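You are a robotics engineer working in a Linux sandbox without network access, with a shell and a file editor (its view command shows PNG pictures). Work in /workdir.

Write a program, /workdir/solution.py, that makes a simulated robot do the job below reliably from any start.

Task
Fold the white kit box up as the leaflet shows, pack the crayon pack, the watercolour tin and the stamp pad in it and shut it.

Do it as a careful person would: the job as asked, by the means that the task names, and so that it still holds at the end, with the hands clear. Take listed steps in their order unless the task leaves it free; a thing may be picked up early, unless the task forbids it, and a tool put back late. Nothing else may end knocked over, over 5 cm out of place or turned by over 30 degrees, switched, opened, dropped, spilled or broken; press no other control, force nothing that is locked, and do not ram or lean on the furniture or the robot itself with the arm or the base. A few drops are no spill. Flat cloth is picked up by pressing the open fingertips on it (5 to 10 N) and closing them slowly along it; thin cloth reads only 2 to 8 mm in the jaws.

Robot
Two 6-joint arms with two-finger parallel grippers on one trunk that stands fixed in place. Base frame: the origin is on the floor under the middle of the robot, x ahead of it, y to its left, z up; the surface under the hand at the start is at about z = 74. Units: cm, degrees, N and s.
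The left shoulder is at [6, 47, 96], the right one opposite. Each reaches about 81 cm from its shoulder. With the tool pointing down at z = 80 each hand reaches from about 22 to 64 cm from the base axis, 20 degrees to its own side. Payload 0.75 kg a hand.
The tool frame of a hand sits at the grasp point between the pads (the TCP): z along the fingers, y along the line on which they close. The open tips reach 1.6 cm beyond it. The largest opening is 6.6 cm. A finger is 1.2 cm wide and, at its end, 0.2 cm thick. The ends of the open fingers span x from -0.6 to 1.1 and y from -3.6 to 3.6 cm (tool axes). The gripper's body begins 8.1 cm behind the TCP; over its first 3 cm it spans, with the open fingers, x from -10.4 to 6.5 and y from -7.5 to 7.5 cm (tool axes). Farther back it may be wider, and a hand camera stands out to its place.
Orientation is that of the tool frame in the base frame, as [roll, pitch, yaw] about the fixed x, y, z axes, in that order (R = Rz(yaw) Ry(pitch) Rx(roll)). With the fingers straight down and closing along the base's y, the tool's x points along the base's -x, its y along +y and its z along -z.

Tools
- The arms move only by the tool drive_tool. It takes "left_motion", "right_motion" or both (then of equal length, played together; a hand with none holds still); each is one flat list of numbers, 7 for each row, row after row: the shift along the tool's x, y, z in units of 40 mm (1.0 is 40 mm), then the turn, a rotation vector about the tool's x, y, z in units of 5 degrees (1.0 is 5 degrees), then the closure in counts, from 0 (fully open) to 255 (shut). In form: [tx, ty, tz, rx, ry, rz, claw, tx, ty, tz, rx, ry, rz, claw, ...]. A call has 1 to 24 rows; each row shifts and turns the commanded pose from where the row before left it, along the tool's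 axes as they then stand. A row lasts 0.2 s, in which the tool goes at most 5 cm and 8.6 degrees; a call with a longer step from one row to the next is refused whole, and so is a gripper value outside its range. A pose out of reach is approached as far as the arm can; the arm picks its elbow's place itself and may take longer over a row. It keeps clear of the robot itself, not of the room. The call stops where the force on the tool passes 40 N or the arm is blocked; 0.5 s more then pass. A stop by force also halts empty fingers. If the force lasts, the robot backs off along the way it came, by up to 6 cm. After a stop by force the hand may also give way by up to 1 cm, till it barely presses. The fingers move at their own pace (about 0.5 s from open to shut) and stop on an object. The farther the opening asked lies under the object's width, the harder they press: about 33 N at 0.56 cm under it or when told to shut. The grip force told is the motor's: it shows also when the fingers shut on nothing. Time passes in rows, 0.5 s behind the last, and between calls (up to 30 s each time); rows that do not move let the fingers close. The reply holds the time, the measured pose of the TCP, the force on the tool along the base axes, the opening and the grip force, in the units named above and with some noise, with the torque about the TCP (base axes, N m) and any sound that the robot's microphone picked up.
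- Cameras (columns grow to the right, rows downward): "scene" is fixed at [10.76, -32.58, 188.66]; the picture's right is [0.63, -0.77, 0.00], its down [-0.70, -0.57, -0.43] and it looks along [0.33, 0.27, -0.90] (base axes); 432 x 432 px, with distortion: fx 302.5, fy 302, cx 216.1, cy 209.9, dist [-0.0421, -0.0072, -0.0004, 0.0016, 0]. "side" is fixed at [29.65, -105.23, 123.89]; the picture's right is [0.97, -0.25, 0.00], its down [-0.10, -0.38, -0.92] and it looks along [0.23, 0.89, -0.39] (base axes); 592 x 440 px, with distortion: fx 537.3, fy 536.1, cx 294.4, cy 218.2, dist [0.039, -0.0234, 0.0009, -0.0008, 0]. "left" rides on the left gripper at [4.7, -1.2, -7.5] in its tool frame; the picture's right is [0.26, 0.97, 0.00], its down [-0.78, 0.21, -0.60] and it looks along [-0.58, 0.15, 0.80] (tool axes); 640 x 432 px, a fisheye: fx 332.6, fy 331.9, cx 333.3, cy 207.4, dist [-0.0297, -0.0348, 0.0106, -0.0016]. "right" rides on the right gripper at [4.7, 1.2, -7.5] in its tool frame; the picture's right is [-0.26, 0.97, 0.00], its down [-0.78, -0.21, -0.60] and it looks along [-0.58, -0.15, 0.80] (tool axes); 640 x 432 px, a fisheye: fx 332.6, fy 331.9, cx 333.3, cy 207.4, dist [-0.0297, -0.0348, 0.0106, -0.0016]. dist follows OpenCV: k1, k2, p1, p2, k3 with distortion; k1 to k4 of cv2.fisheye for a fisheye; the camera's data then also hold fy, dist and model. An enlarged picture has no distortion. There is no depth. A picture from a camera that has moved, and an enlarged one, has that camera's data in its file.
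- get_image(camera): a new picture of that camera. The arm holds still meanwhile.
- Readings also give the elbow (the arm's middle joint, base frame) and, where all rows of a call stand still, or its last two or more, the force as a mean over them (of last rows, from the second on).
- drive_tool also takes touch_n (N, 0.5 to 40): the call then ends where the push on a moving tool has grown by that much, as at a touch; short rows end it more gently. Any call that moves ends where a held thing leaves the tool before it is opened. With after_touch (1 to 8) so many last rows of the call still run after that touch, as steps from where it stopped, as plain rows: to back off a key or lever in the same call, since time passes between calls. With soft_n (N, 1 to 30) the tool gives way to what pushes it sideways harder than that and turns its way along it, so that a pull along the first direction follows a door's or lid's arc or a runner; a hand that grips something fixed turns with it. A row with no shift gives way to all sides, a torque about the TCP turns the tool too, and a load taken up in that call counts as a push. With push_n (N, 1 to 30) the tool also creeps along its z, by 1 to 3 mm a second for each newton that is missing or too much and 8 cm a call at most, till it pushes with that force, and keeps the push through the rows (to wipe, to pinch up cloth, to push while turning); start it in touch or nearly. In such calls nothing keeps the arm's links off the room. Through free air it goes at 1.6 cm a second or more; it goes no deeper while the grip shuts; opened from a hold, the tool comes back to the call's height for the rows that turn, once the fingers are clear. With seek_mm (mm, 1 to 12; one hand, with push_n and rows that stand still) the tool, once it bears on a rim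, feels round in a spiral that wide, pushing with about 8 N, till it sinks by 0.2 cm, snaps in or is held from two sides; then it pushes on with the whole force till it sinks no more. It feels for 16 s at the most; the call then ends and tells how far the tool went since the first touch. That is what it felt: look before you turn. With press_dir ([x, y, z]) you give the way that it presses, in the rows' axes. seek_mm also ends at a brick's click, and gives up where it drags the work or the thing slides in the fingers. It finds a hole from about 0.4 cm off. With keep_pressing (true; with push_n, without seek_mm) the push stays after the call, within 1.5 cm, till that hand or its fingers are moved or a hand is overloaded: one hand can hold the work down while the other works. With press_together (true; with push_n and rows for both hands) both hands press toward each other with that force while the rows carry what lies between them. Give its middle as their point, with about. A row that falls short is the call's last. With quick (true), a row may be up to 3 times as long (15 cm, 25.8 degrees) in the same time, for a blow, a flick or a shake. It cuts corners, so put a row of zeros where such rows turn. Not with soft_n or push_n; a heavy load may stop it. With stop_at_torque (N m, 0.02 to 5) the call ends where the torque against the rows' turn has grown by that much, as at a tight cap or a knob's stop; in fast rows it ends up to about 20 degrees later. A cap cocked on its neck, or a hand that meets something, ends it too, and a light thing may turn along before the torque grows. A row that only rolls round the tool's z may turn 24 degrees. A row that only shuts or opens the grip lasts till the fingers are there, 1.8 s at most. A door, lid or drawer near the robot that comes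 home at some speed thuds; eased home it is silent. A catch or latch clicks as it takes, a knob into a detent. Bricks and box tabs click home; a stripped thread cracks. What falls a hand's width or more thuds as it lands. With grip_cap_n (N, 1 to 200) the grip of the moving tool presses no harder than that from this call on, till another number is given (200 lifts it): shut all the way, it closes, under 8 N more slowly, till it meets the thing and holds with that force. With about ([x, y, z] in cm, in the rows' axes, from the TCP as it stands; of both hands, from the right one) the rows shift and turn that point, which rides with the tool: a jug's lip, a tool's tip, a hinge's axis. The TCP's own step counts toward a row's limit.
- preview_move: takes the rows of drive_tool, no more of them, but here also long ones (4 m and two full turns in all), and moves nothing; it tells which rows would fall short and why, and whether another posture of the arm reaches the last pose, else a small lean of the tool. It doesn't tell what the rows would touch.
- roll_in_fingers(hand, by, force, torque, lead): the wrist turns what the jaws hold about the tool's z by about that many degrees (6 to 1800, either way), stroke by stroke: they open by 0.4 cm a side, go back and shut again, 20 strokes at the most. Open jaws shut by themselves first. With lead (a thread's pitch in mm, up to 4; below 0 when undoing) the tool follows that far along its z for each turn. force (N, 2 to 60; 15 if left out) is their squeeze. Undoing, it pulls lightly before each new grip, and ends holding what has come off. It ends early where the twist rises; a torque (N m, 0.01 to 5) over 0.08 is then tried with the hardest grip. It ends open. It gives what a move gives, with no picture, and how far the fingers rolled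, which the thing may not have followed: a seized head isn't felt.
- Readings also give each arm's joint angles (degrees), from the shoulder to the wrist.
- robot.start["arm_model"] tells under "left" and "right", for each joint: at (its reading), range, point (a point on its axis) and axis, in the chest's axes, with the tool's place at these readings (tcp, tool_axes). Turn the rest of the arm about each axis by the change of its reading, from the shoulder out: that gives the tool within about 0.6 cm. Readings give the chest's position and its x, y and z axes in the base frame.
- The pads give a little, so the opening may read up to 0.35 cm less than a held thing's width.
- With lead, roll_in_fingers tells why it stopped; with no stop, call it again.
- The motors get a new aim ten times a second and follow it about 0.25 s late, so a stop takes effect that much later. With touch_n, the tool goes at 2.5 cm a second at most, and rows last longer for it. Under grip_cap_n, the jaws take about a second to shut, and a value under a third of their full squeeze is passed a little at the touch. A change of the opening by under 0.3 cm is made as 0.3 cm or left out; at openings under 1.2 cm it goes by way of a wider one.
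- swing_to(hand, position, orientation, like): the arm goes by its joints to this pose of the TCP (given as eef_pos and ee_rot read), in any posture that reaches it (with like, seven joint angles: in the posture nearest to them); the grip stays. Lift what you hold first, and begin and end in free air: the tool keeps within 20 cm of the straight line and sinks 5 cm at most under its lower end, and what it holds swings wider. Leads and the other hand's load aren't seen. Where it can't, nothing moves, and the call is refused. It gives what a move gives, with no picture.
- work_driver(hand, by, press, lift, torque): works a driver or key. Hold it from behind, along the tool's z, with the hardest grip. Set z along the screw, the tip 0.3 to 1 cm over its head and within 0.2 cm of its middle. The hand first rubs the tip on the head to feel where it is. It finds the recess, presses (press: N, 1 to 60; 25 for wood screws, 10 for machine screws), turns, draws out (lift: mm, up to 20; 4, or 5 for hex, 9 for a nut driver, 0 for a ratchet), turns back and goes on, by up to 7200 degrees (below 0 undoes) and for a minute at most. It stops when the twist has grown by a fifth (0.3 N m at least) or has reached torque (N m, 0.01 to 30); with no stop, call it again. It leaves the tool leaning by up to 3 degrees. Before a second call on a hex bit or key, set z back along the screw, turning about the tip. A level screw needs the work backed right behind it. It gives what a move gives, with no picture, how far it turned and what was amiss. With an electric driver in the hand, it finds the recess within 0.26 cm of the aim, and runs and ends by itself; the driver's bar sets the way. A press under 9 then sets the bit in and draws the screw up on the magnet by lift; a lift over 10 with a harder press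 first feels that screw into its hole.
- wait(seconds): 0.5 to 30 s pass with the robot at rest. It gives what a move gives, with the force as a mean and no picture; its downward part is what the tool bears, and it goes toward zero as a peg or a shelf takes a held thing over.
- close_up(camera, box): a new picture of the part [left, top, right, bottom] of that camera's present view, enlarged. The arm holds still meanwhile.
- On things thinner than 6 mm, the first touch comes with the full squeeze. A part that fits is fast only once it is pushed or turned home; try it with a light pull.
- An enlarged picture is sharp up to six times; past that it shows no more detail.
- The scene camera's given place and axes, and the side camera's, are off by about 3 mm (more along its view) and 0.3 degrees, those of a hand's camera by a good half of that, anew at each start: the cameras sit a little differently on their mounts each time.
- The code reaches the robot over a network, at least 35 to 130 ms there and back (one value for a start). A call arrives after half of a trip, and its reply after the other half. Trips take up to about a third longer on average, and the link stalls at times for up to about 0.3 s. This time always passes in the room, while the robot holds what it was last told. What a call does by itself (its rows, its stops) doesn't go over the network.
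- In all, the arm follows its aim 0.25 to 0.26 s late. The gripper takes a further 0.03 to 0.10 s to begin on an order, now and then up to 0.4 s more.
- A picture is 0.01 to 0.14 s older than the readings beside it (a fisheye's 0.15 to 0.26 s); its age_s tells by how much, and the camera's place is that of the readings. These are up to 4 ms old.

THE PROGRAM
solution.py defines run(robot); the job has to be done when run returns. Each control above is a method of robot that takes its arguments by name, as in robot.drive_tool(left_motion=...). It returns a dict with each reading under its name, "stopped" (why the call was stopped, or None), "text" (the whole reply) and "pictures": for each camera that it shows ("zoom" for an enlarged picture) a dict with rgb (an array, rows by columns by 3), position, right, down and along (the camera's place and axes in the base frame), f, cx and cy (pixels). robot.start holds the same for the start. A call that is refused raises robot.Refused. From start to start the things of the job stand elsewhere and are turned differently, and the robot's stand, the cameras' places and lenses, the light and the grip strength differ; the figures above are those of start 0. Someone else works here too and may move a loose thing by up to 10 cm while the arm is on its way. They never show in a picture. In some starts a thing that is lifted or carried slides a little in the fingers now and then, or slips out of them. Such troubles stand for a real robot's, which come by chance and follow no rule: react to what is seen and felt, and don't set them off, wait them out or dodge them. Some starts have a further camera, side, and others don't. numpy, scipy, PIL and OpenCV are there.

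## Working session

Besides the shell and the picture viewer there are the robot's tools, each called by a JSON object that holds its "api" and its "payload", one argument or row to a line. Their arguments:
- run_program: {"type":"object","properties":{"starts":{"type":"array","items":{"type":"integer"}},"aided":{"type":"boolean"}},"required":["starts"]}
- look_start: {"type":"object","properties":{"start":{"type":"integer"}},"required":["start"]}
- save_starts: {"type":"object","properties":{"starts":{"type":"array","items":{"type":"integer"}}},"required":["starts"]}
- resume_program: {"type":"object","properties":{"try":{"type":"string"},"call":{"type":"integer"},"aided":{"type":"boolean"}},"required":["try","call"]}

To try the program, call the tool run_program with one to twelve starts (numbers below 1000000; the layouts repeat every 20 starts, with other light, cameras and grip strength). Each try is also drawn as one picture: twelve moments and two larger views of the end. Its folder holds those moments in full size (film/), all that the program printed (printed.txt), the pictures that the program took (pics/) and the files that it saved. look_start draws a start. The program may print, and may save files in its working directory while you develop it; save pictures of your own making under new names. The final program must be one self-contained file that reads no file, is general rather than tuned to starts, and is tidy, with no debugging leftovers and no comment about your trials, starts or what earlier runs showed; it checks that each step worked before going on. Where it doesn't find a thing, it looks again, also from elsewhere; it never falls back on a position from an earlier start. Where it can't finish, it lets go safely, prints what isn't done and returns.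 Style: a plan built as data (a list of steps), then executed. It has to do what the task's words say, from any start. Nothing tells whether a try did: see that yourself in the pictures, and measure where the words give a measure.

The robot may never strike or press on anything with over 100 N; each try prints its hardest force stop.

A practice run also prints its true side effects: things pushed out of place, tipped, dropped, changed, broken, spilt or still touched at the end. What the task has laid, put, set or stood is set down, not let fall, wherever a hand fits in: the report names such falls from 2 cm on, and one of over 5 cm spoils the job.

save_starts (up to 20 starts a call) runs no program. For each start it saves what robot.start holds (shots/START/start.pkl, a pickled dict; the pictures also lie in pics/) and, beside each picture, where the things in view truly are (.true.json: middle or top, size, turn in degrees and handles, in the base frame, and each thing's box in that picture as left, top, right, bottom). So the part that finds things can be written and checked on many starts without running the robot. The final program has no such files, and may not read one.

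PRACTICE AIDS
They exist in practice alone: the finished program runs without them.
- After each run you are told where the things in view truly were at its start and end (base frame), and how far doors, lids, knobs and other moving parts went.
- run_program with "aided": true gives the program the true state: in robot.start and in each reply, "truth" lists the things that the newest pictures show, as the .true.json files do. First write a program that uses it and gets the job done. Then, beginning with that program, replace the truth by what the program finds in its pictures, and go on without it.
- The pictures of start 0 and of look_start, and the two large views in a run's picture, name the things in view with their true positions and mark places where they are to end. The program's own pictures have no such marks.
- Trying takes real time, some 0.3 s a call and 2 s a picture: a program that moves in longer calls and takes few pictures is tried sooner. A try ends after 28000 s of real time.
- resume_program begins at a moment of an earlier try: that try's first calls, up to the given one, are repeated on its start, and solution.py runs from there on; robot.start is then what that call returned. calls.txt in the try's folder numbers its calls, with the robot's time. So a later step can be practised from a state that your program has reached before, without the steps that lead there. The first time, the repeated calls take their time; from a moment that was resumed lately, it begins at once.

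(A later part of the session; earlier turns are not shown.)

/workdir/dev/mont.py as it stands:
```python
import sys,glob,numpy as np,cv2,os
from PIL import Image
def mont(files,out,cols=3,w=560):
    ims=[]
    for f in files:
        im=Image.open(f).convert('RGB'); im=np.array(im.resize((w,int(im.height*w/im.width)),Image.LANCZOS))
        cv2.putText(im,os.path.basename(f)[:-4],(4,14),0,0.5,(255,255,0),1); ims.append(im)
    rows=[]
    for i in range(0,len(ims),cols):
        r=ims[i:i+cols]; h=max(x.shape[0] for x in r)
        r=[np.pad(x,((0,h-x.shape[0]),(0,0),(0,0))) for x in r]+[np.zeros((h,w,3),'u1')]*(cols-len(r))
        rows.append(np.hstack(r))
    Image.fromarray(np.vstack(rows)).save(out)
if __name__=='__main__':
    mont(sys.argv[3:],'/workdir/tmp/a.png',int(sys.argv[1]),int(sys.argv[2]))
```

```bash
cd /workdir; cat dev/hook.py dev/S.py dev/dry2.py build.sh o.sh; cat tmp/s8.py; cat tmp/x1.py; ls runs | tail -12
```

```text
# ================================================================ development hook
import sys, pickle, traceback, os, time
np.set_printoptions(suppress=True, linewidth=200, precision=2)
TRUTH = {'right side': ('near', (-12.06, 0), (-9.4, 0)), 'left side': ('far', (12.06, 0), (9.4, 0)),
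         'right front ear': ('near front ear', (-12.05, 10.76), (-12.12, 7.82)), 'right back ear': ('near back ear', (-12.05, -10.76), (-12.12, -7.82)),
         'left front ear': ('far front ear', (12.05, 10.76), (12.12, 7.82)), 'left back ear': ('far back ear', (12.05, -10.76), (12.12, -7.82)),
         'front wall': ('front', (0, 10.82), (0, 8.15)), 'wall top': ('top', (0, 13.8), (0, 13.46)), 'inner wall': ('inner', (0, 16.74), (0, 14.12)),
         'back wall': ('back', (0, -10.82), (0, -8.15)), 'lid': ('lid', (0, -21.14), (0, -13.47)),
         'right lid wing': ('near wing', (-11, -21.47), (-8.95, -21.15)), 'left lid wing': ('far wing', (11, -21.47), (8.95, -21.15))}
SHORT = {n: ''.join(w[0] for w in n.split()).upper() if ' ' in n else n for n in CREASES}


def from_truth(truth, fresh, expected=None):
    a = {**(expected.angles if expected else {}), **{(TRUTH[n][0] if n in TRUTH else 'flap'): t['now'] for n, t in truth.items() if 'now' in t and n in fresh}}
    m = Box([0, 0, 0], np.eye(3), a); A = []; B = []
    def chain(k): return k == 'base' or (any(TRUTH.get(n, [0])[0] == k for n in fresh) and chain(PANELS[k].parent))
    for n in fresh:
        t = truth[n]
        if n == 'white kit box' and 'centre' in t and t.get('size', [0, 0, 0])[2] < 0.5: A.append(np.zeros(3)); B.append(t['centre'])
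        if n in TRUTH:
            k, ce, pv = TRUTH[n]
            if chain(PANELS[k].parent) and 'pivot' in t: A.append(m.point(k, *pv)); B.append(t['pivot'])
            if chain(k) and 'centre' in t: A.append(m.point(k, *ce)); B.append(t['centre'])
    if len(A) < 3: return None
    A = np.array(A); B = np.array(B, float)
    R = Rotation.align_vectors(B - B.mean(0), A - A.mean(0))[0].as_matrix()
    return Box(B.mean(0) - R @ A.mean(0), R, a)


def brief(b, o=None):
    return (f"{np.round(b.middle, 1)} th {b.heading:.0f} up {np.round(np.degrees(np.arcsin(b.axes[2, :2])))} "
            + ' '.join(f'{SHORT[k]}={v:.0f}' for k, v in b.angles.items() if abs(v - (o.angles[k] if o else 0)) > 1.9))


class Spy:
    """counts calls and gathers the truth"""
    def __init__(s, robot):
        s.robot, s.start, s.Refused = robot, robot.start, robot.Refused
        s.n, s.truth, s.fresh, s.shots, s.t = 0, {}, [], [], 0
    def __getattr__(s, tool):
        def call(**k):
            try: r = getattr(s.robot, tool)(**k)
            except s.Refused as e: print('  REFUSED', tool, str(e)[:200]); raise
            s.n += 1; s.t = r.get('t', s.t)
            if tool in ('get_image', 'close_up'):
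                p = dict(next(iter(r['pictures'].values()))); name = f"v{s.n:04d}_{k['camera']}.png"
                if PICTURES: cv2.imwrite(name, p['rgb'][..., ::-1])
                p['rgb'] = name; s.shots.append((k['camera'], p, k.get('box')))
                for t in r.get('truth') or []:
                    n = t['name'].replace('white kit box ', ''); s.truth[n] = t
                    if n not in s.fresh: s.fresh.append(n)
            else:
                s.fresh, s.shots = [], []
                extra = [l for l in r['text'].split('\n') if not re.match(r'(t:|left_|right_|chest|left joints|right joints|stops so far|$)', l)]
                if extra: print(f'  [{s.n}] TXT', ' | '.join(extra)[:200])
            return r
        return call


def hands_line(job, box):
    out = ''
    for h in HANDS:
        r = job.arms.reached(h)
        if hand_gap(h, r, box.points()) < 1.5:
            out += f" | {h[0].upper()} {np.round(box.local(r.tip), 1)} e{np.round(box.axes.T @ (r.tip - job.arms.pose(h).tip), 1)} F{np.round(box.axes.T @ job.arms.readings[h + '_force']).astype(int)} w{job.arms.width(h)}"
    return out


LOG = []
_see = Job.see
if 'Eyes' not in globals():
    class Eyes:
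        def __init__(s, arms): s.arms = arms


def shoot(job, box, hands):
    for cam in ('scene', 'side'):
        c = job.arms.robot.cams.get(cam)
        if c is None: continue
        P = box.points() if box else np.array([[25, -40, 74], [65, 20, 74], [25, 40, 74], [65, -40, 74.]])
        d = P - c['position']; q = np.c_[d @ c['right'], d @ c['down']] / (d @ c['along'])[:, None] * c['f'] + [c['cx'], c['cy']]
        m = 5 * c['f'] / (d @ c['along']).mean(); H, W = c['rgb'].shape[:2]
        lo, hi = np.clip(q.min(0) - m, 0, [W, H]), np.clip(q.max(0) + m, 0, [W, H])
        job.arms.robot.close_up(camera=cam, box=[int(x) for x in (*lo, *hi)])
    for h in hands: job.arms.robot.get_image(camera=h)


def dev_see(job, expected=None, hands=()):
    spy = job.arms.robot; expected = expected or job.box; fake = type(spy.robot).__name__ == 'Fake'
    if fake:
        job.box = expected or spy.robot.box; return job.box
    if MODE == 'truth':
        if PICTURES: shoot(job, expected, [h for h in HANDS if h in hands or (expected and hand_gap(h, job.arms.reached(h), expected.points()) < 1.5)])
        else: spy.get_image(camera='scene')
        true = job.box = from_truth(spy.truth, spy.fresh, expected) or expected
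    else:
        try: _see(job, expected, hands)
        finally: true = from_truth(spy.truth, spy.fresh, job.box) if spy.truth else None
    caller = sys._getframe(1).f_code.co_name
    line = f'[{spy.n}] {spy.t:.0f}s {caller}: {brief(true or job.box, LOG[-1]["shown"] if LOG else None)}{hands_line(job, true or job.box)}'
    if MODE != 'truth' and true:
        bad = {SHORT[k]: round(job.box.angles[k] - v) for k, v in true.angles.items() if abs(job.box.angles[k] - v) > 5}
        line += f' ## off {np.round(job.box.middle - true.middle, 1)} {angle_between(job.box.axes, true.axes):.0f}d {bad or ""}'
    print(line, flush=True)
    plain = lambda b: b and (b.middle, b.axes, b.angles)
    LOG.append(dict(n=spy.n, caller=caller, step=STATE['step'], shots=list(spy.shots), hands=list(hands), shown=true or job.box, true=plain(true), expected=plain(expected), found=plain(job.box),
                    truth=dict(spy.truth), fresh=list(spy.fresh), joints={h: job.arms.read_joints(h) for h in HANDS}, error={h: job.arms.arm[h].error.copy() for h in HANDS},
                    readings={k: v for k, v in job.arms.readings.items() if k not in ('pictures', 'truth', 'arm_model')}))
    return job.box


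Job.see = dev_see
STATE = {'step': 0}


def freeze(x):
    if isinstance(x, Box): return ('Box', x.middle, x.axes, x.angles)
    if isinstance(x, Pose): return ('Pose', *x)
    if isinstance(x, dict): return {k: freeze(v) for k, v in x.items()}
    return x


def thaw(x):
    if isinstance(x, tuple) and x and isinstance(x[0], str) and x[0] in ('Box', 'Pose'): return {'Box': Box, 'Pose': Pose}[x[0]](*x[1:])
    if isinstance(x, dict): return {k: thaw(v) for k, v in x.items()}
    return x


def mark(job, key):
    spy = job.arms.robot
    MARKS[key] = pickle.loads(pickle.dumps(dict(n=spy.n, truth=spy.truth, cams=spy.cams, arm={h: freeze(vars(a)) for h, a in job.arms.arm.items()}, clicks=job.arms.clicks,
                      readings={k: v for k, v in job.arms.readings.items() if k not in ('pictures', 'truth')},
                      job=freeze({k: v for k, v in vars(job).items() if k not in ('arms', 'eyes')}), eyes=freeze({k: v for k, v in vars(job.eyes).items() if k != 'arms'}))))
    print(f'== mark {key} call {spy.n} t {spy.t:.0f}', flush=True)


MARKS = {}


def where():
    tb = sys.exc_info()[2]
    while tb.tb_next: tb = tb.tb_next
    L = tb.tb_frame.f_locals
    print('   ', {k: (np.round(v[-1]) if k == 'q' and v is not None and np.ndim(v) == 2 else v) for k, v in L.items() if k in ('q', 'joints', 'hand', 'needed')}, L['best'][0] if 'best' in L else '')


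def run(robot):
    old = sys.stdout; sys.stdout = open('out.txt', 'w'); spy = Spy(robot); t0 = time.time()
    try:
        first = 0
        if RESUME and (robot.start['t'] > 0 or type(robot).__name__ == 'Fake'):
            MARKS.update(pickle.load(open(RESUME[0] + '/marks.pkl', 'rb'))); s = MARKS[RESUME[1]]
            spy.start = {**s['readings'], 'pictures': s['cams']}; job = Job(spy)
            spy.n, spy.truth, spy.cams, job.arms.clicks = s['n'], s['truth'], s['cams'], s['clicks']
            for h in HANDS: vars(job.arms.arm[h]).update(thaw(s['arm'][h]))
            vars(job).update(thaw(s['job'])); vars(job.eyes).update(thaw(s['eyes']))
            for k in [k for k, v in MARKS.items() if v['n'] > s['n']]: del MARKS[k]
            first = RESUME[1] if isinstance(RESUME[1], int) else len(PLAN)
        else:
            spy.cams = {k: v for k, v in robot.start['pictures'].items() if k in ('scene', 'side')}
            job = Job(spy); start(job)
        for number in range(first, min(len(PLAN), LAST)):
            STATE['step'] = number; mark(job, number); print('==', PLAN[number].name)
            if not carry_out(job, PLAN[number]):
                print('NOT DONE', PLAN[number].name); break
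        else:
            if first < min(len(PLAN), LAST): mark(job, min(len(PLAN), LAST))
            if 'extra' in globals(): extra(job)
        print('END', brief(job.box), 'real', round(time.time() - t0))
    except Exception:
        traceback.print_exc(file=sys.stdout, limit=-4); where()
    finally:
        for e in LOG: e.pop('shown', None)
        pickle.dump(MARKS, open('marks.pkl', 'wb')); pickle.dump(LOG, open('log.pkl', 'wb'))
        sys.stdout.close(); sys.stdout = old
import sys; sys.path.insert(0,'/workdir')
from solution import *
import itertools
WALLS=dict(near=80,far=80,**{e:82 for e in EARS})
TRAY=dict(near=89,far=89,front=90,top=81,inner=98,back=35,**{e:(90 if 'front' in e else 82) for e in EARS})
def why(hand,way,boxes):
    e,q=best_posture(hand,way)
    if q is None or e<-5: return 'reach'
    t=follow(hand,way,q)
    return dict(joints=round(e,1),q0=np.round(t[0]).astype(int),q1=np.round(t[-1]).astype(int),room=round(min(room_gap(hand_points(hand,p)) for p in way),1),table=round(min(hand_points(hand,p,BODY_ONLY)[:,2].min()-74 for p in way),1),box=round(min(hand_gap(hand,p,b.points(),BODY_ONLY) for p,b in zip(way,boxes)),1))
def best(f,*grids,n=8):
    out=sorted(((round(float(f(*a)),2),a) for a in itertools.product(*grids)),key=lambda x:-x[0])[:n]
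    for o in out: print('  ',o)
    return out
"""offline dry run of solution.py (truth build): python3 dev/dry2.py START ; V=1 prints all"""
import sys,os,pickle,json,re,time,importlib.util,numpy as np
from scipy.spatial.transform import Rotation as Rot
spec=importlib.util.spec_from_file_location('sol','/workdir/solution.py'); S=importlib.util.module_from_spec(spec); spec.loader.exec_module(S)
class Fake:
    class Refused(Exception): pass
    def __init__(s,n):
        s.start=pickle.load(open(f'/workdir/shots/{n}/start.pkl','rb'))
        T={t['name'].replace('white kit box ',''):t for t in json.load(open(f'/workdir/shots/{n}/pics/000_scene.true.json'))['things']}
        s.box=S.from_truth(T,list(T)); s.truth=T
        s.r={k:v for k,v in s.start.items() if k!='pictures'}
        if S.RESUME: s.r=pickle.load(open(S.RESUME[0]+'/marks.pkl','rb'))[S.RESUME[1]]['readings']
        s.r['text']=''; s.r['stopped']=None; s.n=0; s.worst={}
    def put(s,h):
        a=s.job.arms.arm[h]; q=a.q; p,R=S.forward(h,q)[:2]; r=s.r=dict(s.r)
        r[h+'_eef_pos']=list(p); r[h+'_ee_rot']=list(Rot.from_matrix(R).as_euler('xyz',degrees=True)); r[h+'_joint angles']=list(np.insert(q,2,0)); r[h+'_width']=max(a.opening,0.3)
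    def drive_tool(s,**k):
        s.n+=1; s.r['t']+=0.5+0.2*max(len(k.get(h+'_motion',[])) for h in S.HANDS)/7
        for h in S.HANDS:
            if h+'_motion' in k:
                for row in np.reshape(k[h+'_motion'],(-1,7)): assert np.linalg.norm(row[:3])<=1.25 and np.linalg.norm(row[3:6])<=1.72,row
                s.put(h)
        return s.r
    def swing_to(s,hand,like,**k): s.job.arms.arm[hand].q=np.delete(like,2); s.put(hand); return s.r
    def wait(s,seconds): s.r['t']+=seconds; return s.r
    def close_up(s,**k): return {'pictures':{'zoom':None}}
    def get_image(s,camera): return {'pictures':{camera:None}}
f=Fake(sys.argv[1]); init=S.Job.__init__
def grab(j,r): init(j,r); f.job=j
S.Job.__init__=grab; play=S.Arms.play
def check(a,tracks,**o):
    who=[x.function for x in __import__('inspect').stack()[1:5] if x.function not in('move','go')][:2]
    n=len(next(iter(tracks.values()))); w={}
    for i in range(n):
        P={h:S.Pose(*S.forward(h,tracks[h][i][0])[:2],tracks[h][i][1]) if h in tracks else a.pose(h) for h in S.HANDS}
        w['arms']=min(w.get('arms',9),S.arms_gap(P)-1.5)
        for h in tracks:
            w[h+' room']=min(w.get(h+' room',9),S.room_gap(S.hand_points(h,P[h]))-0.5); w[h+' ease']=min(w.get(h+' ease',9),S.track_ease(np.array([tracks[h][i][0]]))-0.5)
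            w[h+' table']=min(w.get(h+' table',9),S.hand_points(h,P[h],S.BODY_ONLY)[:,2].min()-74.7)
    bad={k:round(v,1) for k,v in w.items() if v<0}
    if bad: print('  CLOSE',who,bad)
    return play(a,tracks,**o)
S.Arms.play=check
S.carry_out=lambda job,step:(step.action(job,**step.settings),print('   ->',S.brief(job.box),round(f.r['t'])),True)[-1]
os.chdir('/workdir/tmp'); S.run(f)
print('\n'.join(l[:200] for l in open('out.txt').read().split('\n') if os.environ.get('V') or not l.startswith('== mark')))
#!/bin/bash
# ./build.sh                 final program
# ./build.sh MODE [pics=1] [last=N] [resume=RUN:MARK] [extra=FILE]   with the development hook (MODE truth|vision)
cd /workdir; cat src/a_geometry.py src/b_box.py src/c_vision.py src/d_arms.py src/e_steps.py src/f_plan.py > solution.py
[ -z "$1" ] && exit
mode=$1; shift; pics=0; last=99; resume=; extra=
for a in "$@"; do eval "$a"; done
cat dev/hook.py >> solution.py
echo "MODE, PICTURES, LAST, RESUME = '$mode', $pics, $last, None" >> solution.py
if [ -n "$resume" ]; then r=$(ls -d /workdir/runs/${resume%%:*}* | head -1); k=${resume##*:}; [[ $k =~ ^[0-9]+$ ]] || k="'$k'"
  echo "RESUME = ('$r', $k)" >> solution.py; python3 -c "import pickle;print('$(basename $r)', 'call', pickle.load(open('$r/marks.pkl','rb'))[$k]['n'])"; fi
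[ -n "$extra" ] && cat $extra >> solution.py
true
#!/bin/bash
# out.txt of the newest run (all its starts), or of runs matching $1
n=${1:-$(ls /workdir/runs | tail -1 | cut -c1-3)}; for d in /workdir/runs/$n*/; do echo "#### $d"; cut -c1-${W:-210} $d/out.txt | tail -${T:-1000}; done
import sys; sys.path.insert(0,'/workdir/dev')
from S import *
B=FLAT.folded(TRAY,back=10,lid=7,flap=64).folded(dict.fromkeys(WINGS,95))
def up(h,face,x,y,th,last,show=False):
    b=B.placed(x,y,th); g=Grip(RIGHT,'flap',(-5.3,-31.3),h,face)
    st=[b.folded(back=a,lid=l) for a,l in ((10,40),(10,70),(40,45),(70,20),(86,10),last)]
    if show: print('     ',why(RIGHT,way_in(b,g,3)+[pinch(s,g) for s in st],[b,b]+st))
    e=grip_ease(g,b,st)
    if e<0: return e-1
    ls=[(min(1,way_ease(LEFT,[p],[b]),min((arms_gap({LEFT:p,RIGHT:pinch(s,g)})-1.5)/1.5 for s in st[1:])),t,r) for t in (0,20,-20) for r in (0,90,-90) for p in [tool_at(b(0,-1,CARD),aim(th-90+t,52,r))]]
    if show: print('     left',sorted(ls)[-3:])
    return min(e,min(room_gap(s.points()) for s in [b]+st[::2])/1.5,max(ls)[0])
for last in ((86,12),(86,40)):
  print(last)
  for e,a in best(up,(25,35,45),(1,-1),(40,44),(-3,4),(0,15,30),(last,),n=10)[:2]: up(*a,show=True)

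def extra(job):
    arms = job.arms
    job.hold_down(LEFT, (0, -16.5, CARD), aim(-90, 54), 12)
    way = lambda box: [tool_at(box.placed(*box.place)(0, v, z), aim(box.heading + 90, 55)) for v, z in ((-33, 8), (-32, 3.6), (-29.0, 3.4), (-27.6, 2.9), (-26.5, 1.9), (-25.8, 1.0))]
    job.approach({RIGHT: way}); w = way(job.box)
    arms.go(RIGHT, *w[1:], pace=1.0); arms.bear({RIGHT: 5}); arms.wait(4); job.see()
    arms.lift([RIGHT], 0.8); arms.go(RIGHT, *w[-2::-1], pace=0.6); arms.lift([LEFT], 9); job.see()
    mark(job, 'flapflat')
    def push(box):
        spots = [(box(0, -34, 4.5), 33), (box(0, -25.5, 3.0), 33)]
        spots += [(box.folded(back=back, lid=lid).point("lid", 0, -13.47 - out, -0.3), dip) for back, lid, out, dip in (
            (12, 32, 9.8, 5), (45, 33, 9.9, 8), (78, 33, 10.1, 25), (91, 33, 10.2, 32), (91, 55, 10.4, 40), (91, 66, 10.5, 44), (90, 76, 10.5, 45), (90, 83, 10.5, 45))]
        return [tool_at(spot, aim(box.heading + 90, dip, 90)) for spot, dip in spots]
    job.hold_down(LEFT, (0, 7.9, 5.9), aim(-90, 45), 12)
    job.approach({RIGHT: push})
    for i, pose in enumerate(push(job.box)[1:]):
        arms.go(RIGHT, pose, pace=1.2)
        if i > 3: job.see()
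    arms.lift([LEFT], 0.5)
    arms.go(LEFT, arms.pose(LEFT).backed(4)); arms.go(LEFT, tool_at(job.box(0, 8.6, 3), aim(job.box.heading - 90, 40)))
    job.see()
    arms.go(RIGHT, tool_at(job.box(0, 2.8, 5.7), arms.pose(RIGHT).R), pace=1.0)
    arms.bear({RIGHT: 8}); arms.wait(2); job.see(); print('clicks', arms.clicks)
    arms.go(RIGHT, arms.pose(RIGHT).shifted(job.box.direction(0, 1.5)), pace=0.5); arms.bear({RIGHT: 15}); arms.wait(4); job.see(); print('clicks', arms.clicks)
    mark(job, 'pressed')
    arms.go(LEFT, arms.pose(LEFT).backed(4))
    arms.lift([RIGHT], 8)
    job.see()
    arms.wait(10)
    job.park(); job.see()
066_start7
067_start12
069_start4
070_start0
070_start4
070_start7
071_start4
072_start4
073_start4
074_start4
075_start4
076_start4
```

```bash
cd /workdir; cat dev/geo.py; ls shots/0 shots/0/* | head -30; cat shots/0/pics/*scene*.true.json | head -150
```

```text
import numpy as np, cv2, json
from scipy.spatial.transform import Rotation as Rot
from scipy.spatial import ConvexHull
def rot(axis,deg):
    a=np.asarray(axis,float); return Rot.from_rotvec(a/np.linalg.norm(a)*np.radians(deg)).as_matrix()
X,Y,Z=np.eye(3)
def rpy(r): return Rot.from_euler('xyz',r,degrees=True).as_matrix()
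SH={'left':np.array([6,47,96.]),'right':np.array([6,-47,96.])}
L1,OFF,L2,L3=30.594,11.31,30.0,20.0
def fk(h,q):
    s=1 if h=='right' else -1
    q1,q2,q4,q5,q6,q7=q
    R=rot(Z,s*q1); e=SH[h]+R@rot(Y,q2+OFF)@Z*L1
    R=R@rot(Y,q2+q4); w=e+R@Z*L2
    R=R@rot(Z,s*q5)@rot(Y,q6)@rot(Z,s*q7)
    return w+R@Z*L3,R,e,w
def ik(h,p,R,near=None):
    s=1 if h=='right' else -1
    w=p-R[:,2]*L3-SH[h]; hd=np.degrees(np.arctan2(w[1],w[0])); r=np.hypot(w[0],w[1]); d=np.linalg.norm(w)
    c=(d*d-L1*L1-L2*L2)/(2*L1*L2)
    if c>1: return None
    b=np.arccos(c); a=np.arctan2(r,w[2])-np.arctan2(L2*np.sin(b),L1+L2*np.cos(b))
    q2=np.degrees(a)-OFF; q4=np.degrees(b)+OFF
    M=(rot(Z,hd)@rot(Y,q2+q4)).T@R
    q6=np.degrees(np.arccos(np.clip(M[2,2],-1,1))); q5=np.degrees(np.arctan2(M[1,2],M[0,2])); q7=np.degrees(np.arctan2(M[2,1],-M[2,0]))
    wrap=lambda a:(a+180)%360-180
    sols=[np.array([s*hd,q2,q4,s*q5,q6,s*q7]),np.array([s*hd,q2,q4,wrap(s*q5+180),-q6,wrap(s*q7+180)])]
    if near is None: return sols[0]
    return min(sols,key=lambda q:np.abs(q-near).sum())
def box_pts(x,y,z): return np.array([[a,b,c] for a in x for b in y for c in z],float)
FING=np.array([[-0.2,0,1.6],[0.85,0,1.6],[-0.2,0.2,1.6],[0.85,0.2,1.6],
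  [-2.6,0,-3.2],[-2.6,1.9,-3.2],[1.9,0,-3.2],[1.9,1.9,-3.2],
  [3.1,0.4,-5.0],[3.1,2.7,-5.0],[-3.7,0,-6.5],[-3.7,2.7,-6.5],[3.1,0.4,-6.5],[3.1,2.7,-6.5],
  [-3.7,0,-8.2],[-3.7,2.7,-8.2],[1.5,0,-8.2],[1.5,2.7,-8.2]])
def hand_parts(w,h='right'):
    a=FING+[0,w/2,0]; b=a*[1,-1,1]
    s=1 if h=='right' else -1
    return [a,b,box_pts([-3.2,1.6],[-7.5,7.5],[-7.2,-10.6]),box_pts([-2.4,2.4],[-2.2,2.2],[-10.6,-22]),
       box_pts([-11.2,-6.3],[-2.2,2.2],[-9.8,-14]),box_pts([3.9,6.4],[s*1.2-1.1,s*1.2+1.1],[-7.2,-9.6])]
def project(c,P):
    d=np.array(P,float)-np.array(c['position'])
    x=d@np.array(c['right']);y=d@np.array(c['down']);z=d@np.array(c['along'])
    k=c.get('dist'); f=c['f']; fy=c.get('fy',f)
    if k is None: a,b=x/z,y/z
    elif c['model']=='fisheye':
        r=np.hypot(x,y)+1e-9; t=np.arctan2(r,z); td=t*(1+k[0]*t**2+k[1]*t**4+k[2]*t**6+k[3]*t**8); a,b=x/r*td,y/r*td
    else:
        x,y=x/z,y/z; r2=x*x+y*y; g=1+k[0]*r2+k[1]*r2**2+k[4]*r2**3
        a=x*g+2*k[2]*x*y+k[3]*(r2+2*x*x); b=y*g+k[2]*(r2+2*y*y)+2*k[3]*x*y
    return np.stack([a*f+c['cx'],b*fy+c['cy']],-1)
def load(p):
    from PIL import Image
    p=p[:-4] if p.endswith('.png') else p
    c=json.load(open(p+'.json')); c['rgb']=np.array(Image.open(p+'.png').convert('RGB'))
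    for k in ['position','right','down','along']: c[k]=np.array(c[k])
    return c
_H={}
def hull(pts):
    H=ConvexHull(pts); E=set()
    for s in H.simplices:
        for i in range(3): E.add(tuple(sorted((s[i],s[(i+1)%3]))))
    S=[pts[a]+(pts[b]-pts[a])*t for a,b in E for t in np.linspace(0,1,max(2,int(np.linalg.norm(pts[a]-pts[b])/0.7)+1))]
    return np.unique(np.round(H.equations,5),axis=0),np.unique(np.round(S,2),axis=0)
def hand_hulls(w,h):
    k=(round(w,1),h)
    if k not in _H: _H[k]=[hull(p) for p in hand_parts(k[0],h)]
    return _H[k]
PARTS=['f+','f-','body','wrist','d405','cam']
def pts_to_hand(P,h,p,R,w):
    L=(P-p)@R; return [float((L@E[:,:3].T+E[:,3]).max(1).min()) for E,S in hand_hulls(w,h)]
def hand_pts(h,p,R,w): return np.vstack([S for E,S in hand_hulls(w,h)])@R.T+p
def clearance(L,Rr):
    a=pts_to_hand(hand_pts('right',*Rr),'left',*L); b=pts_to_hand(hand_pts('left',*L),'right',*Rr)
    return round(min(min(a),min(b)),1),PARTS[int(np.argmin(a))],PARTS[int(np.argmin(b))]
def width(g): return 6.6*(1-g/255)
shots/0/start.pkl

shots/0:
pics
start.pkl

shots/0/pics:
000_left.json
000_left.png
000_left.true.json
000_right.json
000_right.png
000_right.true.json
000_scene.json
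000_scene.png
000_scene.true.json
000_side.json
000_side.png
000_side.true.json
{"time_s": 0.0, "things": [{"name": "white kit box", "centre": [45.8, -2.5, 74.1], "size": [18.8, 16.3, 0.3], "yaw": -174.0, "tilt": 0, "foot_top_z": [74.0, 74.3], "box": [188, 203, 243, 259]}, {"name": "crayon pack", "centre": [33.3, 37.1, 75.4], "size": [9.6, 5.2, 1.6], "yaw": -103.0, "tilt": 0, "foot_top_z": [74.6, 76.2], "box": [114, 184, 136, 207]}, {"name": "white kit box inside", "top": [45.8, -2.6, 74.3], "size": [16.1, 12.6], "yaw": -174.0}, {"name": "watercolour tin", "centre": [42.1, 34.5, 75.4], "size": [11.2, 5.0, 1.7], "yaw": -108.0, "tilt": 0, "foot_top_z": [74.6, 76.3], "box": [133, 172, 155, 198]}, {"name": "stamp pad", "centre": [50.9, 32.0, 75.5], "size": [7.8, 5.2, 1.8], "yaw": -102.0, "tilt": 0, "foot_top_z": [74.6, 76.4], "box": [152, 165, 171, 185]}, {"name": "white kit box right side", "centre": [33.8, -3.7, 74.1], "moves": "turns", "axis": [-0.1, 1.0, 0.0], "pivot": [36.4, -3.4, 74.1], "now": 0.0, "shut_open": [90.0, 0.0], "box": [190, 242, 218, 269]}, {"name": "white kit box right front ear", "centre": [32.7, 7.1, 74.1], "handles": [[32.9, 9.3, 74.1]], "moves": "turns", "axis": [1.0, 0.1, 0.0], "pivot": [32.9, 4.1, 74.1], "now": -0.0, "shut_open": [90.0, 0.0]}, {"name": "white kit box right back ear", "centre": [34.8, -14.4, 74.1], "handles": [[35.5, -16.6, 74.1]], "moves": "turns", "axis": [-1.0, -0.1, 0.0], "pivot": [34.5, -11.4, 74.1], "now": 0.0, "shut_open": [90.0, 0.0], "box": [211, 259, 230, 276]}, {"name": "white kit box front wall", "centre": [44.7, 8.3, 74.1], "moves": "turns", "axis": [1.0, 0.1, 0.0], "pivot": [45.0, 5.7, 74.1], "now": -0.0, "shut_open": [90.0, 0.0], "box": [181, 196, 211, 237]}, {"name": "white kit box wall top", "centre": [44.4, 11.3, 74.1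], "moves": "turns", "axis": [1.0, 0.1, 0.0], "pivot": [44.4, 10.9, 74.1], "now": -0.0, "shut_open": [90.0, 0.0]}, {"name": "white kit box inner wall", "centre": [44.1, 14.2, 74.1], "handles": [[43.9, 16.0, 74.1]], "moves": "turns", "axis": [1.0, 0.1, 0.0], "pivot": [44.4, 11.6, 74.1], "now": -0.0, "shut_open": [90.0, 0.0], "box": [175, 191, 199, 212]}, {"name": "white kit box back wall", "centre": [46.8, -13.2, 74.1], "moves": "turns", "axis": [-1.0, -0.1, 0.0], "pivot": [46.6, -10.6, 74.1], "now": -0.0, "shut_open": [90.0, 0.0], "box": [219, 222, 255, 266]}, {"name": "goods board", "centre": [42.1, 34.5, 74.3], "size": [15.0, 28.0, 0.6], "yaw": -106.0, "tilt": 0, "foot_top_z": [74.0, 74.6], "box": [108, 159, 180, 215]}, {"name": "white kit box right lid wing", "centre": [36.9, -24.9, 74.1], "handles": [[35.4, -26.3, 74.1]], "moves": "turns", "axis": [-0.1, 1.0, 0.0], "pivot": [39.0, -24.4, 74.1], "now": 0.0, "shut_open": [90.0, 0.0], "box": [231, 266, 263, 294]}, {"name": "white kit box left side", "centre": [57.8, -1.3, 74.1], "moves": "turns", "axis": [0.1, -1.0, 0.0], "pivot": [55.1, -1.5, 74.1], "now": 0.0, "shut_open": [90.0, 0.0], "box": [212, 194, 249, 221]}, {"name": "white kit box left front ear", "centre": [56.7, 9.4, 74.1], "handles": [[55.4, 11.6, 74.1]], "moves": "turns", "axis": [1.0, 0.1, 0.0], "pivot": [57.1, 6.5, 74.1], "now": -0.0, "shut_open": [90.0, 0.0], "box": [200, 189, 218, 202]}]}
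```

```bash
cd /workdir; ls runs/076_start4 | head -80; ls tmp | head -100; ./o.sh 076; ./o.sh 074
```

```text
calls.txt
film
film.png
log.pkl
marks.pkl
out.txt
pics
printed.txt
solution.py
v0575_scene.png
v0576_side.png
v0577_left.png
v0583_scene.png
v0584_side.png
v0585_left.png
v0586_right.png
v0591_scene.png
v0592_side.png
v0593_left.png
v0594_right.png
v0598_scene.png
v0599_side.png
v0601_scene.png
v0602_side.png
v0603_left.png
v0610_scene.png
v0611_side.png
v0612_left.png
v0613_right.png
v0620_scene.png
v0621_side.png
v0622_left.png
v0624_scene.png
v0625_side.png
v0626_left.png
v0627_right.png
v0629_scene.png
v0630_side.png
v0631_left.png
v0632_right.png
v0634_scene.png
v0635_side.png
v0636_left.png
v0637_right.png
v0639_scene.png
v0640_side.png
v0641_left.png
v0642_right.png
v0646_scene.png
v0647_side.png
v0648_left.png
v0649_right.png
v0653_scene.png
v0654_side.png
v0655_left.png
v0656_right.png
v0660_scene.png
v0661_side.png
v0662_left.png
v0663_right.png
v0666_scene.png
v0667_side.png
v0674_scene.png
v0675_side.png
a.png
b.png
fr.py
fr2.py
fr3.py
log.pkl
marks.pkl
o1
o2
out.txt
s1.py
s2.py
s3.py
s4.py
s5.py
s6.py
s7.py
s8.py
scenes0.png
scenes1.png
t1.py
t10.py
t11.py
t2.py
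t3.py
t4.py
t5.py
t6.py
t7.py
t8.py
t9.py
x1.py
#### /workdir/runs/076_start4/
[577] 749s approach: [41.8  5.  74.1] th 3 up [-0. -0.] front=90 top=78 inner=101 back=10 lid=7 flap=64 near=89 NFE=90 NBE=69 NW=102 far=89 FFE=90 FBE=81 FW=102
[586] 760s approach: [41.8  4.9 75.4] th 3 up [-0.  9.] lid=0 | L [ -0.2 -16.5   1.8] e[-0.2 -0.2  0. ] F[  9 -12  19] w0.0
[594] 770s extra: [41.8  4.9 75.4] th 3 up [-0.  9.] flap=172 | L [ -0.2 -16.5   1.8] e[-0.2 -0.1  0. ] F[ 6 -7 18] w0.0 | R [  0.6 -25.8   4.1] e[ 0.6 -0.3  0. ] F[ 8  0 10] w0.0
[599] 779s extra: [41.8  5.1 74.1] th 3 up [ 0. -0.] lid=7 flap=102
== mark flapflat call 599 t 779
[603] 784s approach: [41.8  5.1 74.1] th 3 up [-0. -0.] 
[613] 793s approach: [41.8  5.1 74.1] th 3 up [0. 0.]  | L [-0.1  8.2  5.3] e[-0.   0.3  0. ] F[-5  7 22] w0.0
[622] 805s extra: [41.9  5.  74.2] th 3 up [-0. -0.] back=69 lid=67 NBE=145 NW=115 FW=114 | L [-0.1  8.3  5.3] e[-0.   0.3 -0. ] F[-3  4 18] w0.0 | R [ 0.  -2.6 13.7] e[ 0.2 -0.1 -0.3] F[-7 -8  3] w0.0
[627] 807s extra: [41.9  5.  74.1] th 3 up [-0.  0.] back=77 lid=78 NBE=159 NW=118 FW=117 | L [-0.1  8.3  5.3] e[-0.   0.3 -0. ] F[-3  4 19] w0.0 | R [-0.   0.5 11. ] e[ 0.1  0.1 -0.4] F[-5 -6  2] w0.0
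[632] 809s extra: [41.9  5.  74.1] th 3 up [-0.  0.] back=82 lid=82 NW=114 FW=113 | L [-0.1  8.3  5.3] e[-0.   0.3 -0. ] F[-2  5 19] w0.0 | R [-0.1  1.7  9.5] e[ 0.   0.1 -0.3] F[-8 -7  2] w0.0
[637] 811s extra: [41.9  5.  74.1] th 3 up [-0.  0.] lid=89 NW=109 FW=109 | L [-0.1  8.3  5.3] e[-0.   0.3 -0. ] F[-2  4 20] w0.0 | R [-0.1  2.2  7.9] e[ 0.   0.1 -0.2] F[-6 -8  5] w0.0
[642] 813s extra: [41.9  5.  74.1] th 3 up [-0.  0.] NW=118 FW=118 | L [-0.1  8.3  5.3] e[-0.   0.3 -0. ] F[-2  4 19] w0.0 | R [-0.   2.5  7.3] e[0.1 0.1 0.4] F[ -8 -10   8] w0.0
[649] 817s extra: [41.9  5.1 74.1] th 3 up [-0.  0.]  | L [0.  8.7 2.9] e[ 0.   0.1 -0.1] F[-5  2  4] w0.0 | R [0.  2.6 7.2] e[0.1 0.3 0.2] F[-5 -6  6] w0.0
[656] 822s extra: [41.8  5.  74.1] th 3 up [-0.  0.] lid=93 NW=135 FW=135 | L [0.2 8.6 2.8] e[ 0.1 -0.  -0.2] F[-3  3  3] w0.0 | R [0.2 2.9 6.6] e[ 0.1  0.1 -0.3] F[ 8  8 11] w0.0
clicks 2
[663] 830s extra: [41.9  5.2 74.1] th 3 up [0. 0.] top=75 inner=104 NW=144 FW=144 | L [0.2 8.4 2.8] e[ 0.2  0.  -0.2] F[-3  2  3] w0.0 | R [0.4 3.8 6.4] e[ 0.4 -0.3 -0.2] F[ 2 -2 20] w0.0
clicks 2
== mark pressed call 663 t 830
[667] 833s extra: [41.9  5.5 74.1] th 3 up [-0. -0.] lid=77 NW=108 FBE=161 FW=108
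[675] 858s extra: [42.3  2.  74.1] th 3 up [-0.  0.] back=49 lid=57 NBE=104 NW=102
END [42.3  2.  74.1] th 3 up [-0.  0.] front=90 top=74 inner=105 back=49 lid=57 flap=101 near=88 NFE=90 NBE=104 NW=102 far=88 FFE=90 FBE=161 FW=108 real 187
#### /workdir/runs/074_start4/
== mark 13 call 573 t 0
== shut the lid
[577] 749s approach: [41.8  5.  74.1] th 3 up [-0.  0.] front=90 top=78 inner=101 back=10 lid=7 flap=64 near=89 NFE=90 NBE=69 NW=102 far=89 FFE=90 FBE=81 FW=102
[589] 769s approach: [41.9  4.9 74.2] th 3 up [ 0. -0.]  | L [-0.   7.5  6. ] e[ 0.  0. -0.] F[-1  0 20] w0.0
[595] 773s shut_lid: [41.9  4.9 74.2] th 3 up [-0. -0.] lid=13 | L [-0.   7.5  6. ] e[ 0.  0. -0.] F[ 0  1 20] w0.0 | R [  0.1 -25.5   2.9] e[ 0.1  0.  -0.1] F[-5 -2  3] w0.0
[600] 776s shut_lid: [41.9  4.9 74.2] th 3 up [-0. -0.] lid=33 | L [-0.   7.5  6. ] e[ 0.  0. -0.] F[-1  1 19] w0.0 | R [ -0.  -20.7   7.5] e[-0.  -0.1 -0.2] F[-5 -2  5] w0.0
[605] 778s shut_lid: [41.9  4.9 74.3] th 3 up [-0. -1.] lid=56 | L [-0.   7.5  6. ] e[ 0.   0.1 -0. ] F[-2  3 21] w0.0 | R [  0.  -18.1  10.4] e[ 0.  -0.1 -0.1] F[ 4  0 -7] w0.0
[610] 780s shut_lid: [41.9  4.9 74.4] th 3 up [-0. -1.] lid=77 | L [-0.   7.5  6. ] e[ 0.   0.1 -0. ] F[-1  2 22] w0.0 | R [  0.  -14.7  12.8] e[ 0.1 -0.2 -0. ] F[ 0 -2 -5] w0.0
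[615] 782s shut_lid: [41.9  4.9 74.5] th 3 up [-0. -2.] back=18 lid=87 NBE=77 | L [-0.   7.5  5.9] e[ 0.1  0.2 -0.1] F[-3  4 25] w0.0 | R [  0.1 -11.   14.1] e[ 0.2 -0.4  0.1] F[ 0 -4 -5] w0.0
[620] 784s shut_lid: [41.9  4.9 74.5] th 3 up [-0. -2.] back=52 lid=69 NBE=116 | L [-0.1  7.5  5.9] e[ 0.   0.2 -0. ] F[-1  3 21] w0.0 | R [-0.1 -6.6 14.4] e[-0.  -0.2  0.2] F[-1 -3 -4] w0.0
[625] 786s shut_lid: [41.9  4.9 74.4] th 3 up [-0. -2.] back=66 NBE=145 NW=114 FW=113 | L [-0.1  7.6  6. ] e[ 0.   0.2 -0. ] F[-1  0 20] w0.0 | R [-0.1 -3.  13.5] e[-0.  -0.1 -0.2] F[-7 -8  4] w0.0
[630] 788s shut_lid: [42.   4.9 74.4] th 3 up [-0. -2.] back=72 lid=74 NBE=153 NW=118 FW=116 | L [-0.1  7.6  5.9] e[ 0.   0.2 -0. ] F[-1  2 20] w0.0 | R [-0.2 -1.3 12.2] e[-0.1 -0.1 -0.2] F[-7 -8  2] w0.0
[635] 790s shut_lid: [42.   4.9 74.3] th 3 up [-0. -1.] back=76 lid=79 NBE=158 | L [-0.1  7.6  6. ] e[ 0.1  0.2 -0. ] F[ 0  1 19] w0.0 | R [-0.1  0.1 11. ] e[-0.  -0.1 -0.2] F[-7 -8  3] w0.0
[640] 792s shut_lid: [42.   5.  74.1] th 3 up [-0. -0.] back=77 NBE=162 | L [-0.1  7.7  5.9] e[ 0.1  0.2 -0.1] F[ 1  3 17] w0.0 | R [ 0.2  1.  10.5] e[ 0.3 -0.2  0.3] F[ -9 -12   7] w0.0
[645] 793s shut_lid: [42.   5.  74.1] th 3 up [-0.  0.] flap=59 | L [-0.1  8.1  5.5] e[ 0.1  0.6 -0.5] F[-3  9 21] w0.0 | R [ 0.5  1.6 10.1] e[ 0.6 -0.1  1.1] F[-12 -17  13] w0.0
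[650] 795s shut_lid: [42.   5.  74.1] th 3 up [-0.  0.] back=65 lid=102 flap=26 NW=110 FW=110 | L [-0.   8.3  5.3] e[ 0.1  0.9 -0.8] F[-4 11 20] w0.0 | R [0.6 1.7 9.6] e[ 0.7 -0.2  1.5] F[ -8 -17  13] w0.0
[655] 796s shut_lid: [42.   5.  74.1] th 3 up [-0.  0.] back=61 lid=109 flap=10 | L [-0.1  8.3  5.3] e[ 0.1  0.8 -0.7] F[-2 10 19] w0.0 | R [0.6 1.8 7.9] e[ 0.7 -0.4  0.8] F[ -6 -12  10] w0.0
[660] 799s shut_lid: [41.8  5.1 74.1] th 3 up [-0.  0.] flap=26 NW=114 FW=114 | R [0.6 1.9 7.7] e[ 0.5 -0.1  0.6] F[-3 -7  7] w0.0
[666] 805s shut_lid: [41.4  5.9 74.1] th 3 up [-0.  0.] flap=20 NW=126 FW=126 | R [0.5 2.  7.2] e[ 0.2 -0.1 -0.1] F[8 7 8] w0.0
[669] 807s shut_lid: [41.4  6.2 74.1] th 3 up [-0.  0.] lid=89 flap=27 NW=108 FW=108
[680] 844s carry_out: [41.4  5.5 74.1] th 3 up [-0.  0.] lid=68 flap=34 NW=102
NOT DONE shut the lid
END [41.4  5.5 74.1] th 3 up [-0.  0.] front=90 top=78 inner=101 back=63 lid=68 flap=34 near=88 NFE=90 NBE=162 NW=102 far=88 FFE=90 FBE=81 FW=108 real 177
```

```bash
cd /workdir; ls pics | head; python3 dev/mont.py 2 750 runs/076_start4/v0599_side.png runs/076_start4/v0635_side.png runs/076_start4/v0675_side.png runs/076_start4/v0674_scene.png; ls start0/pics
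```

```text
000_left.json
000_left.png
000_right.json
000_right.png
000_scene.json
000_scene.png
000_side.json
000_side.png
```

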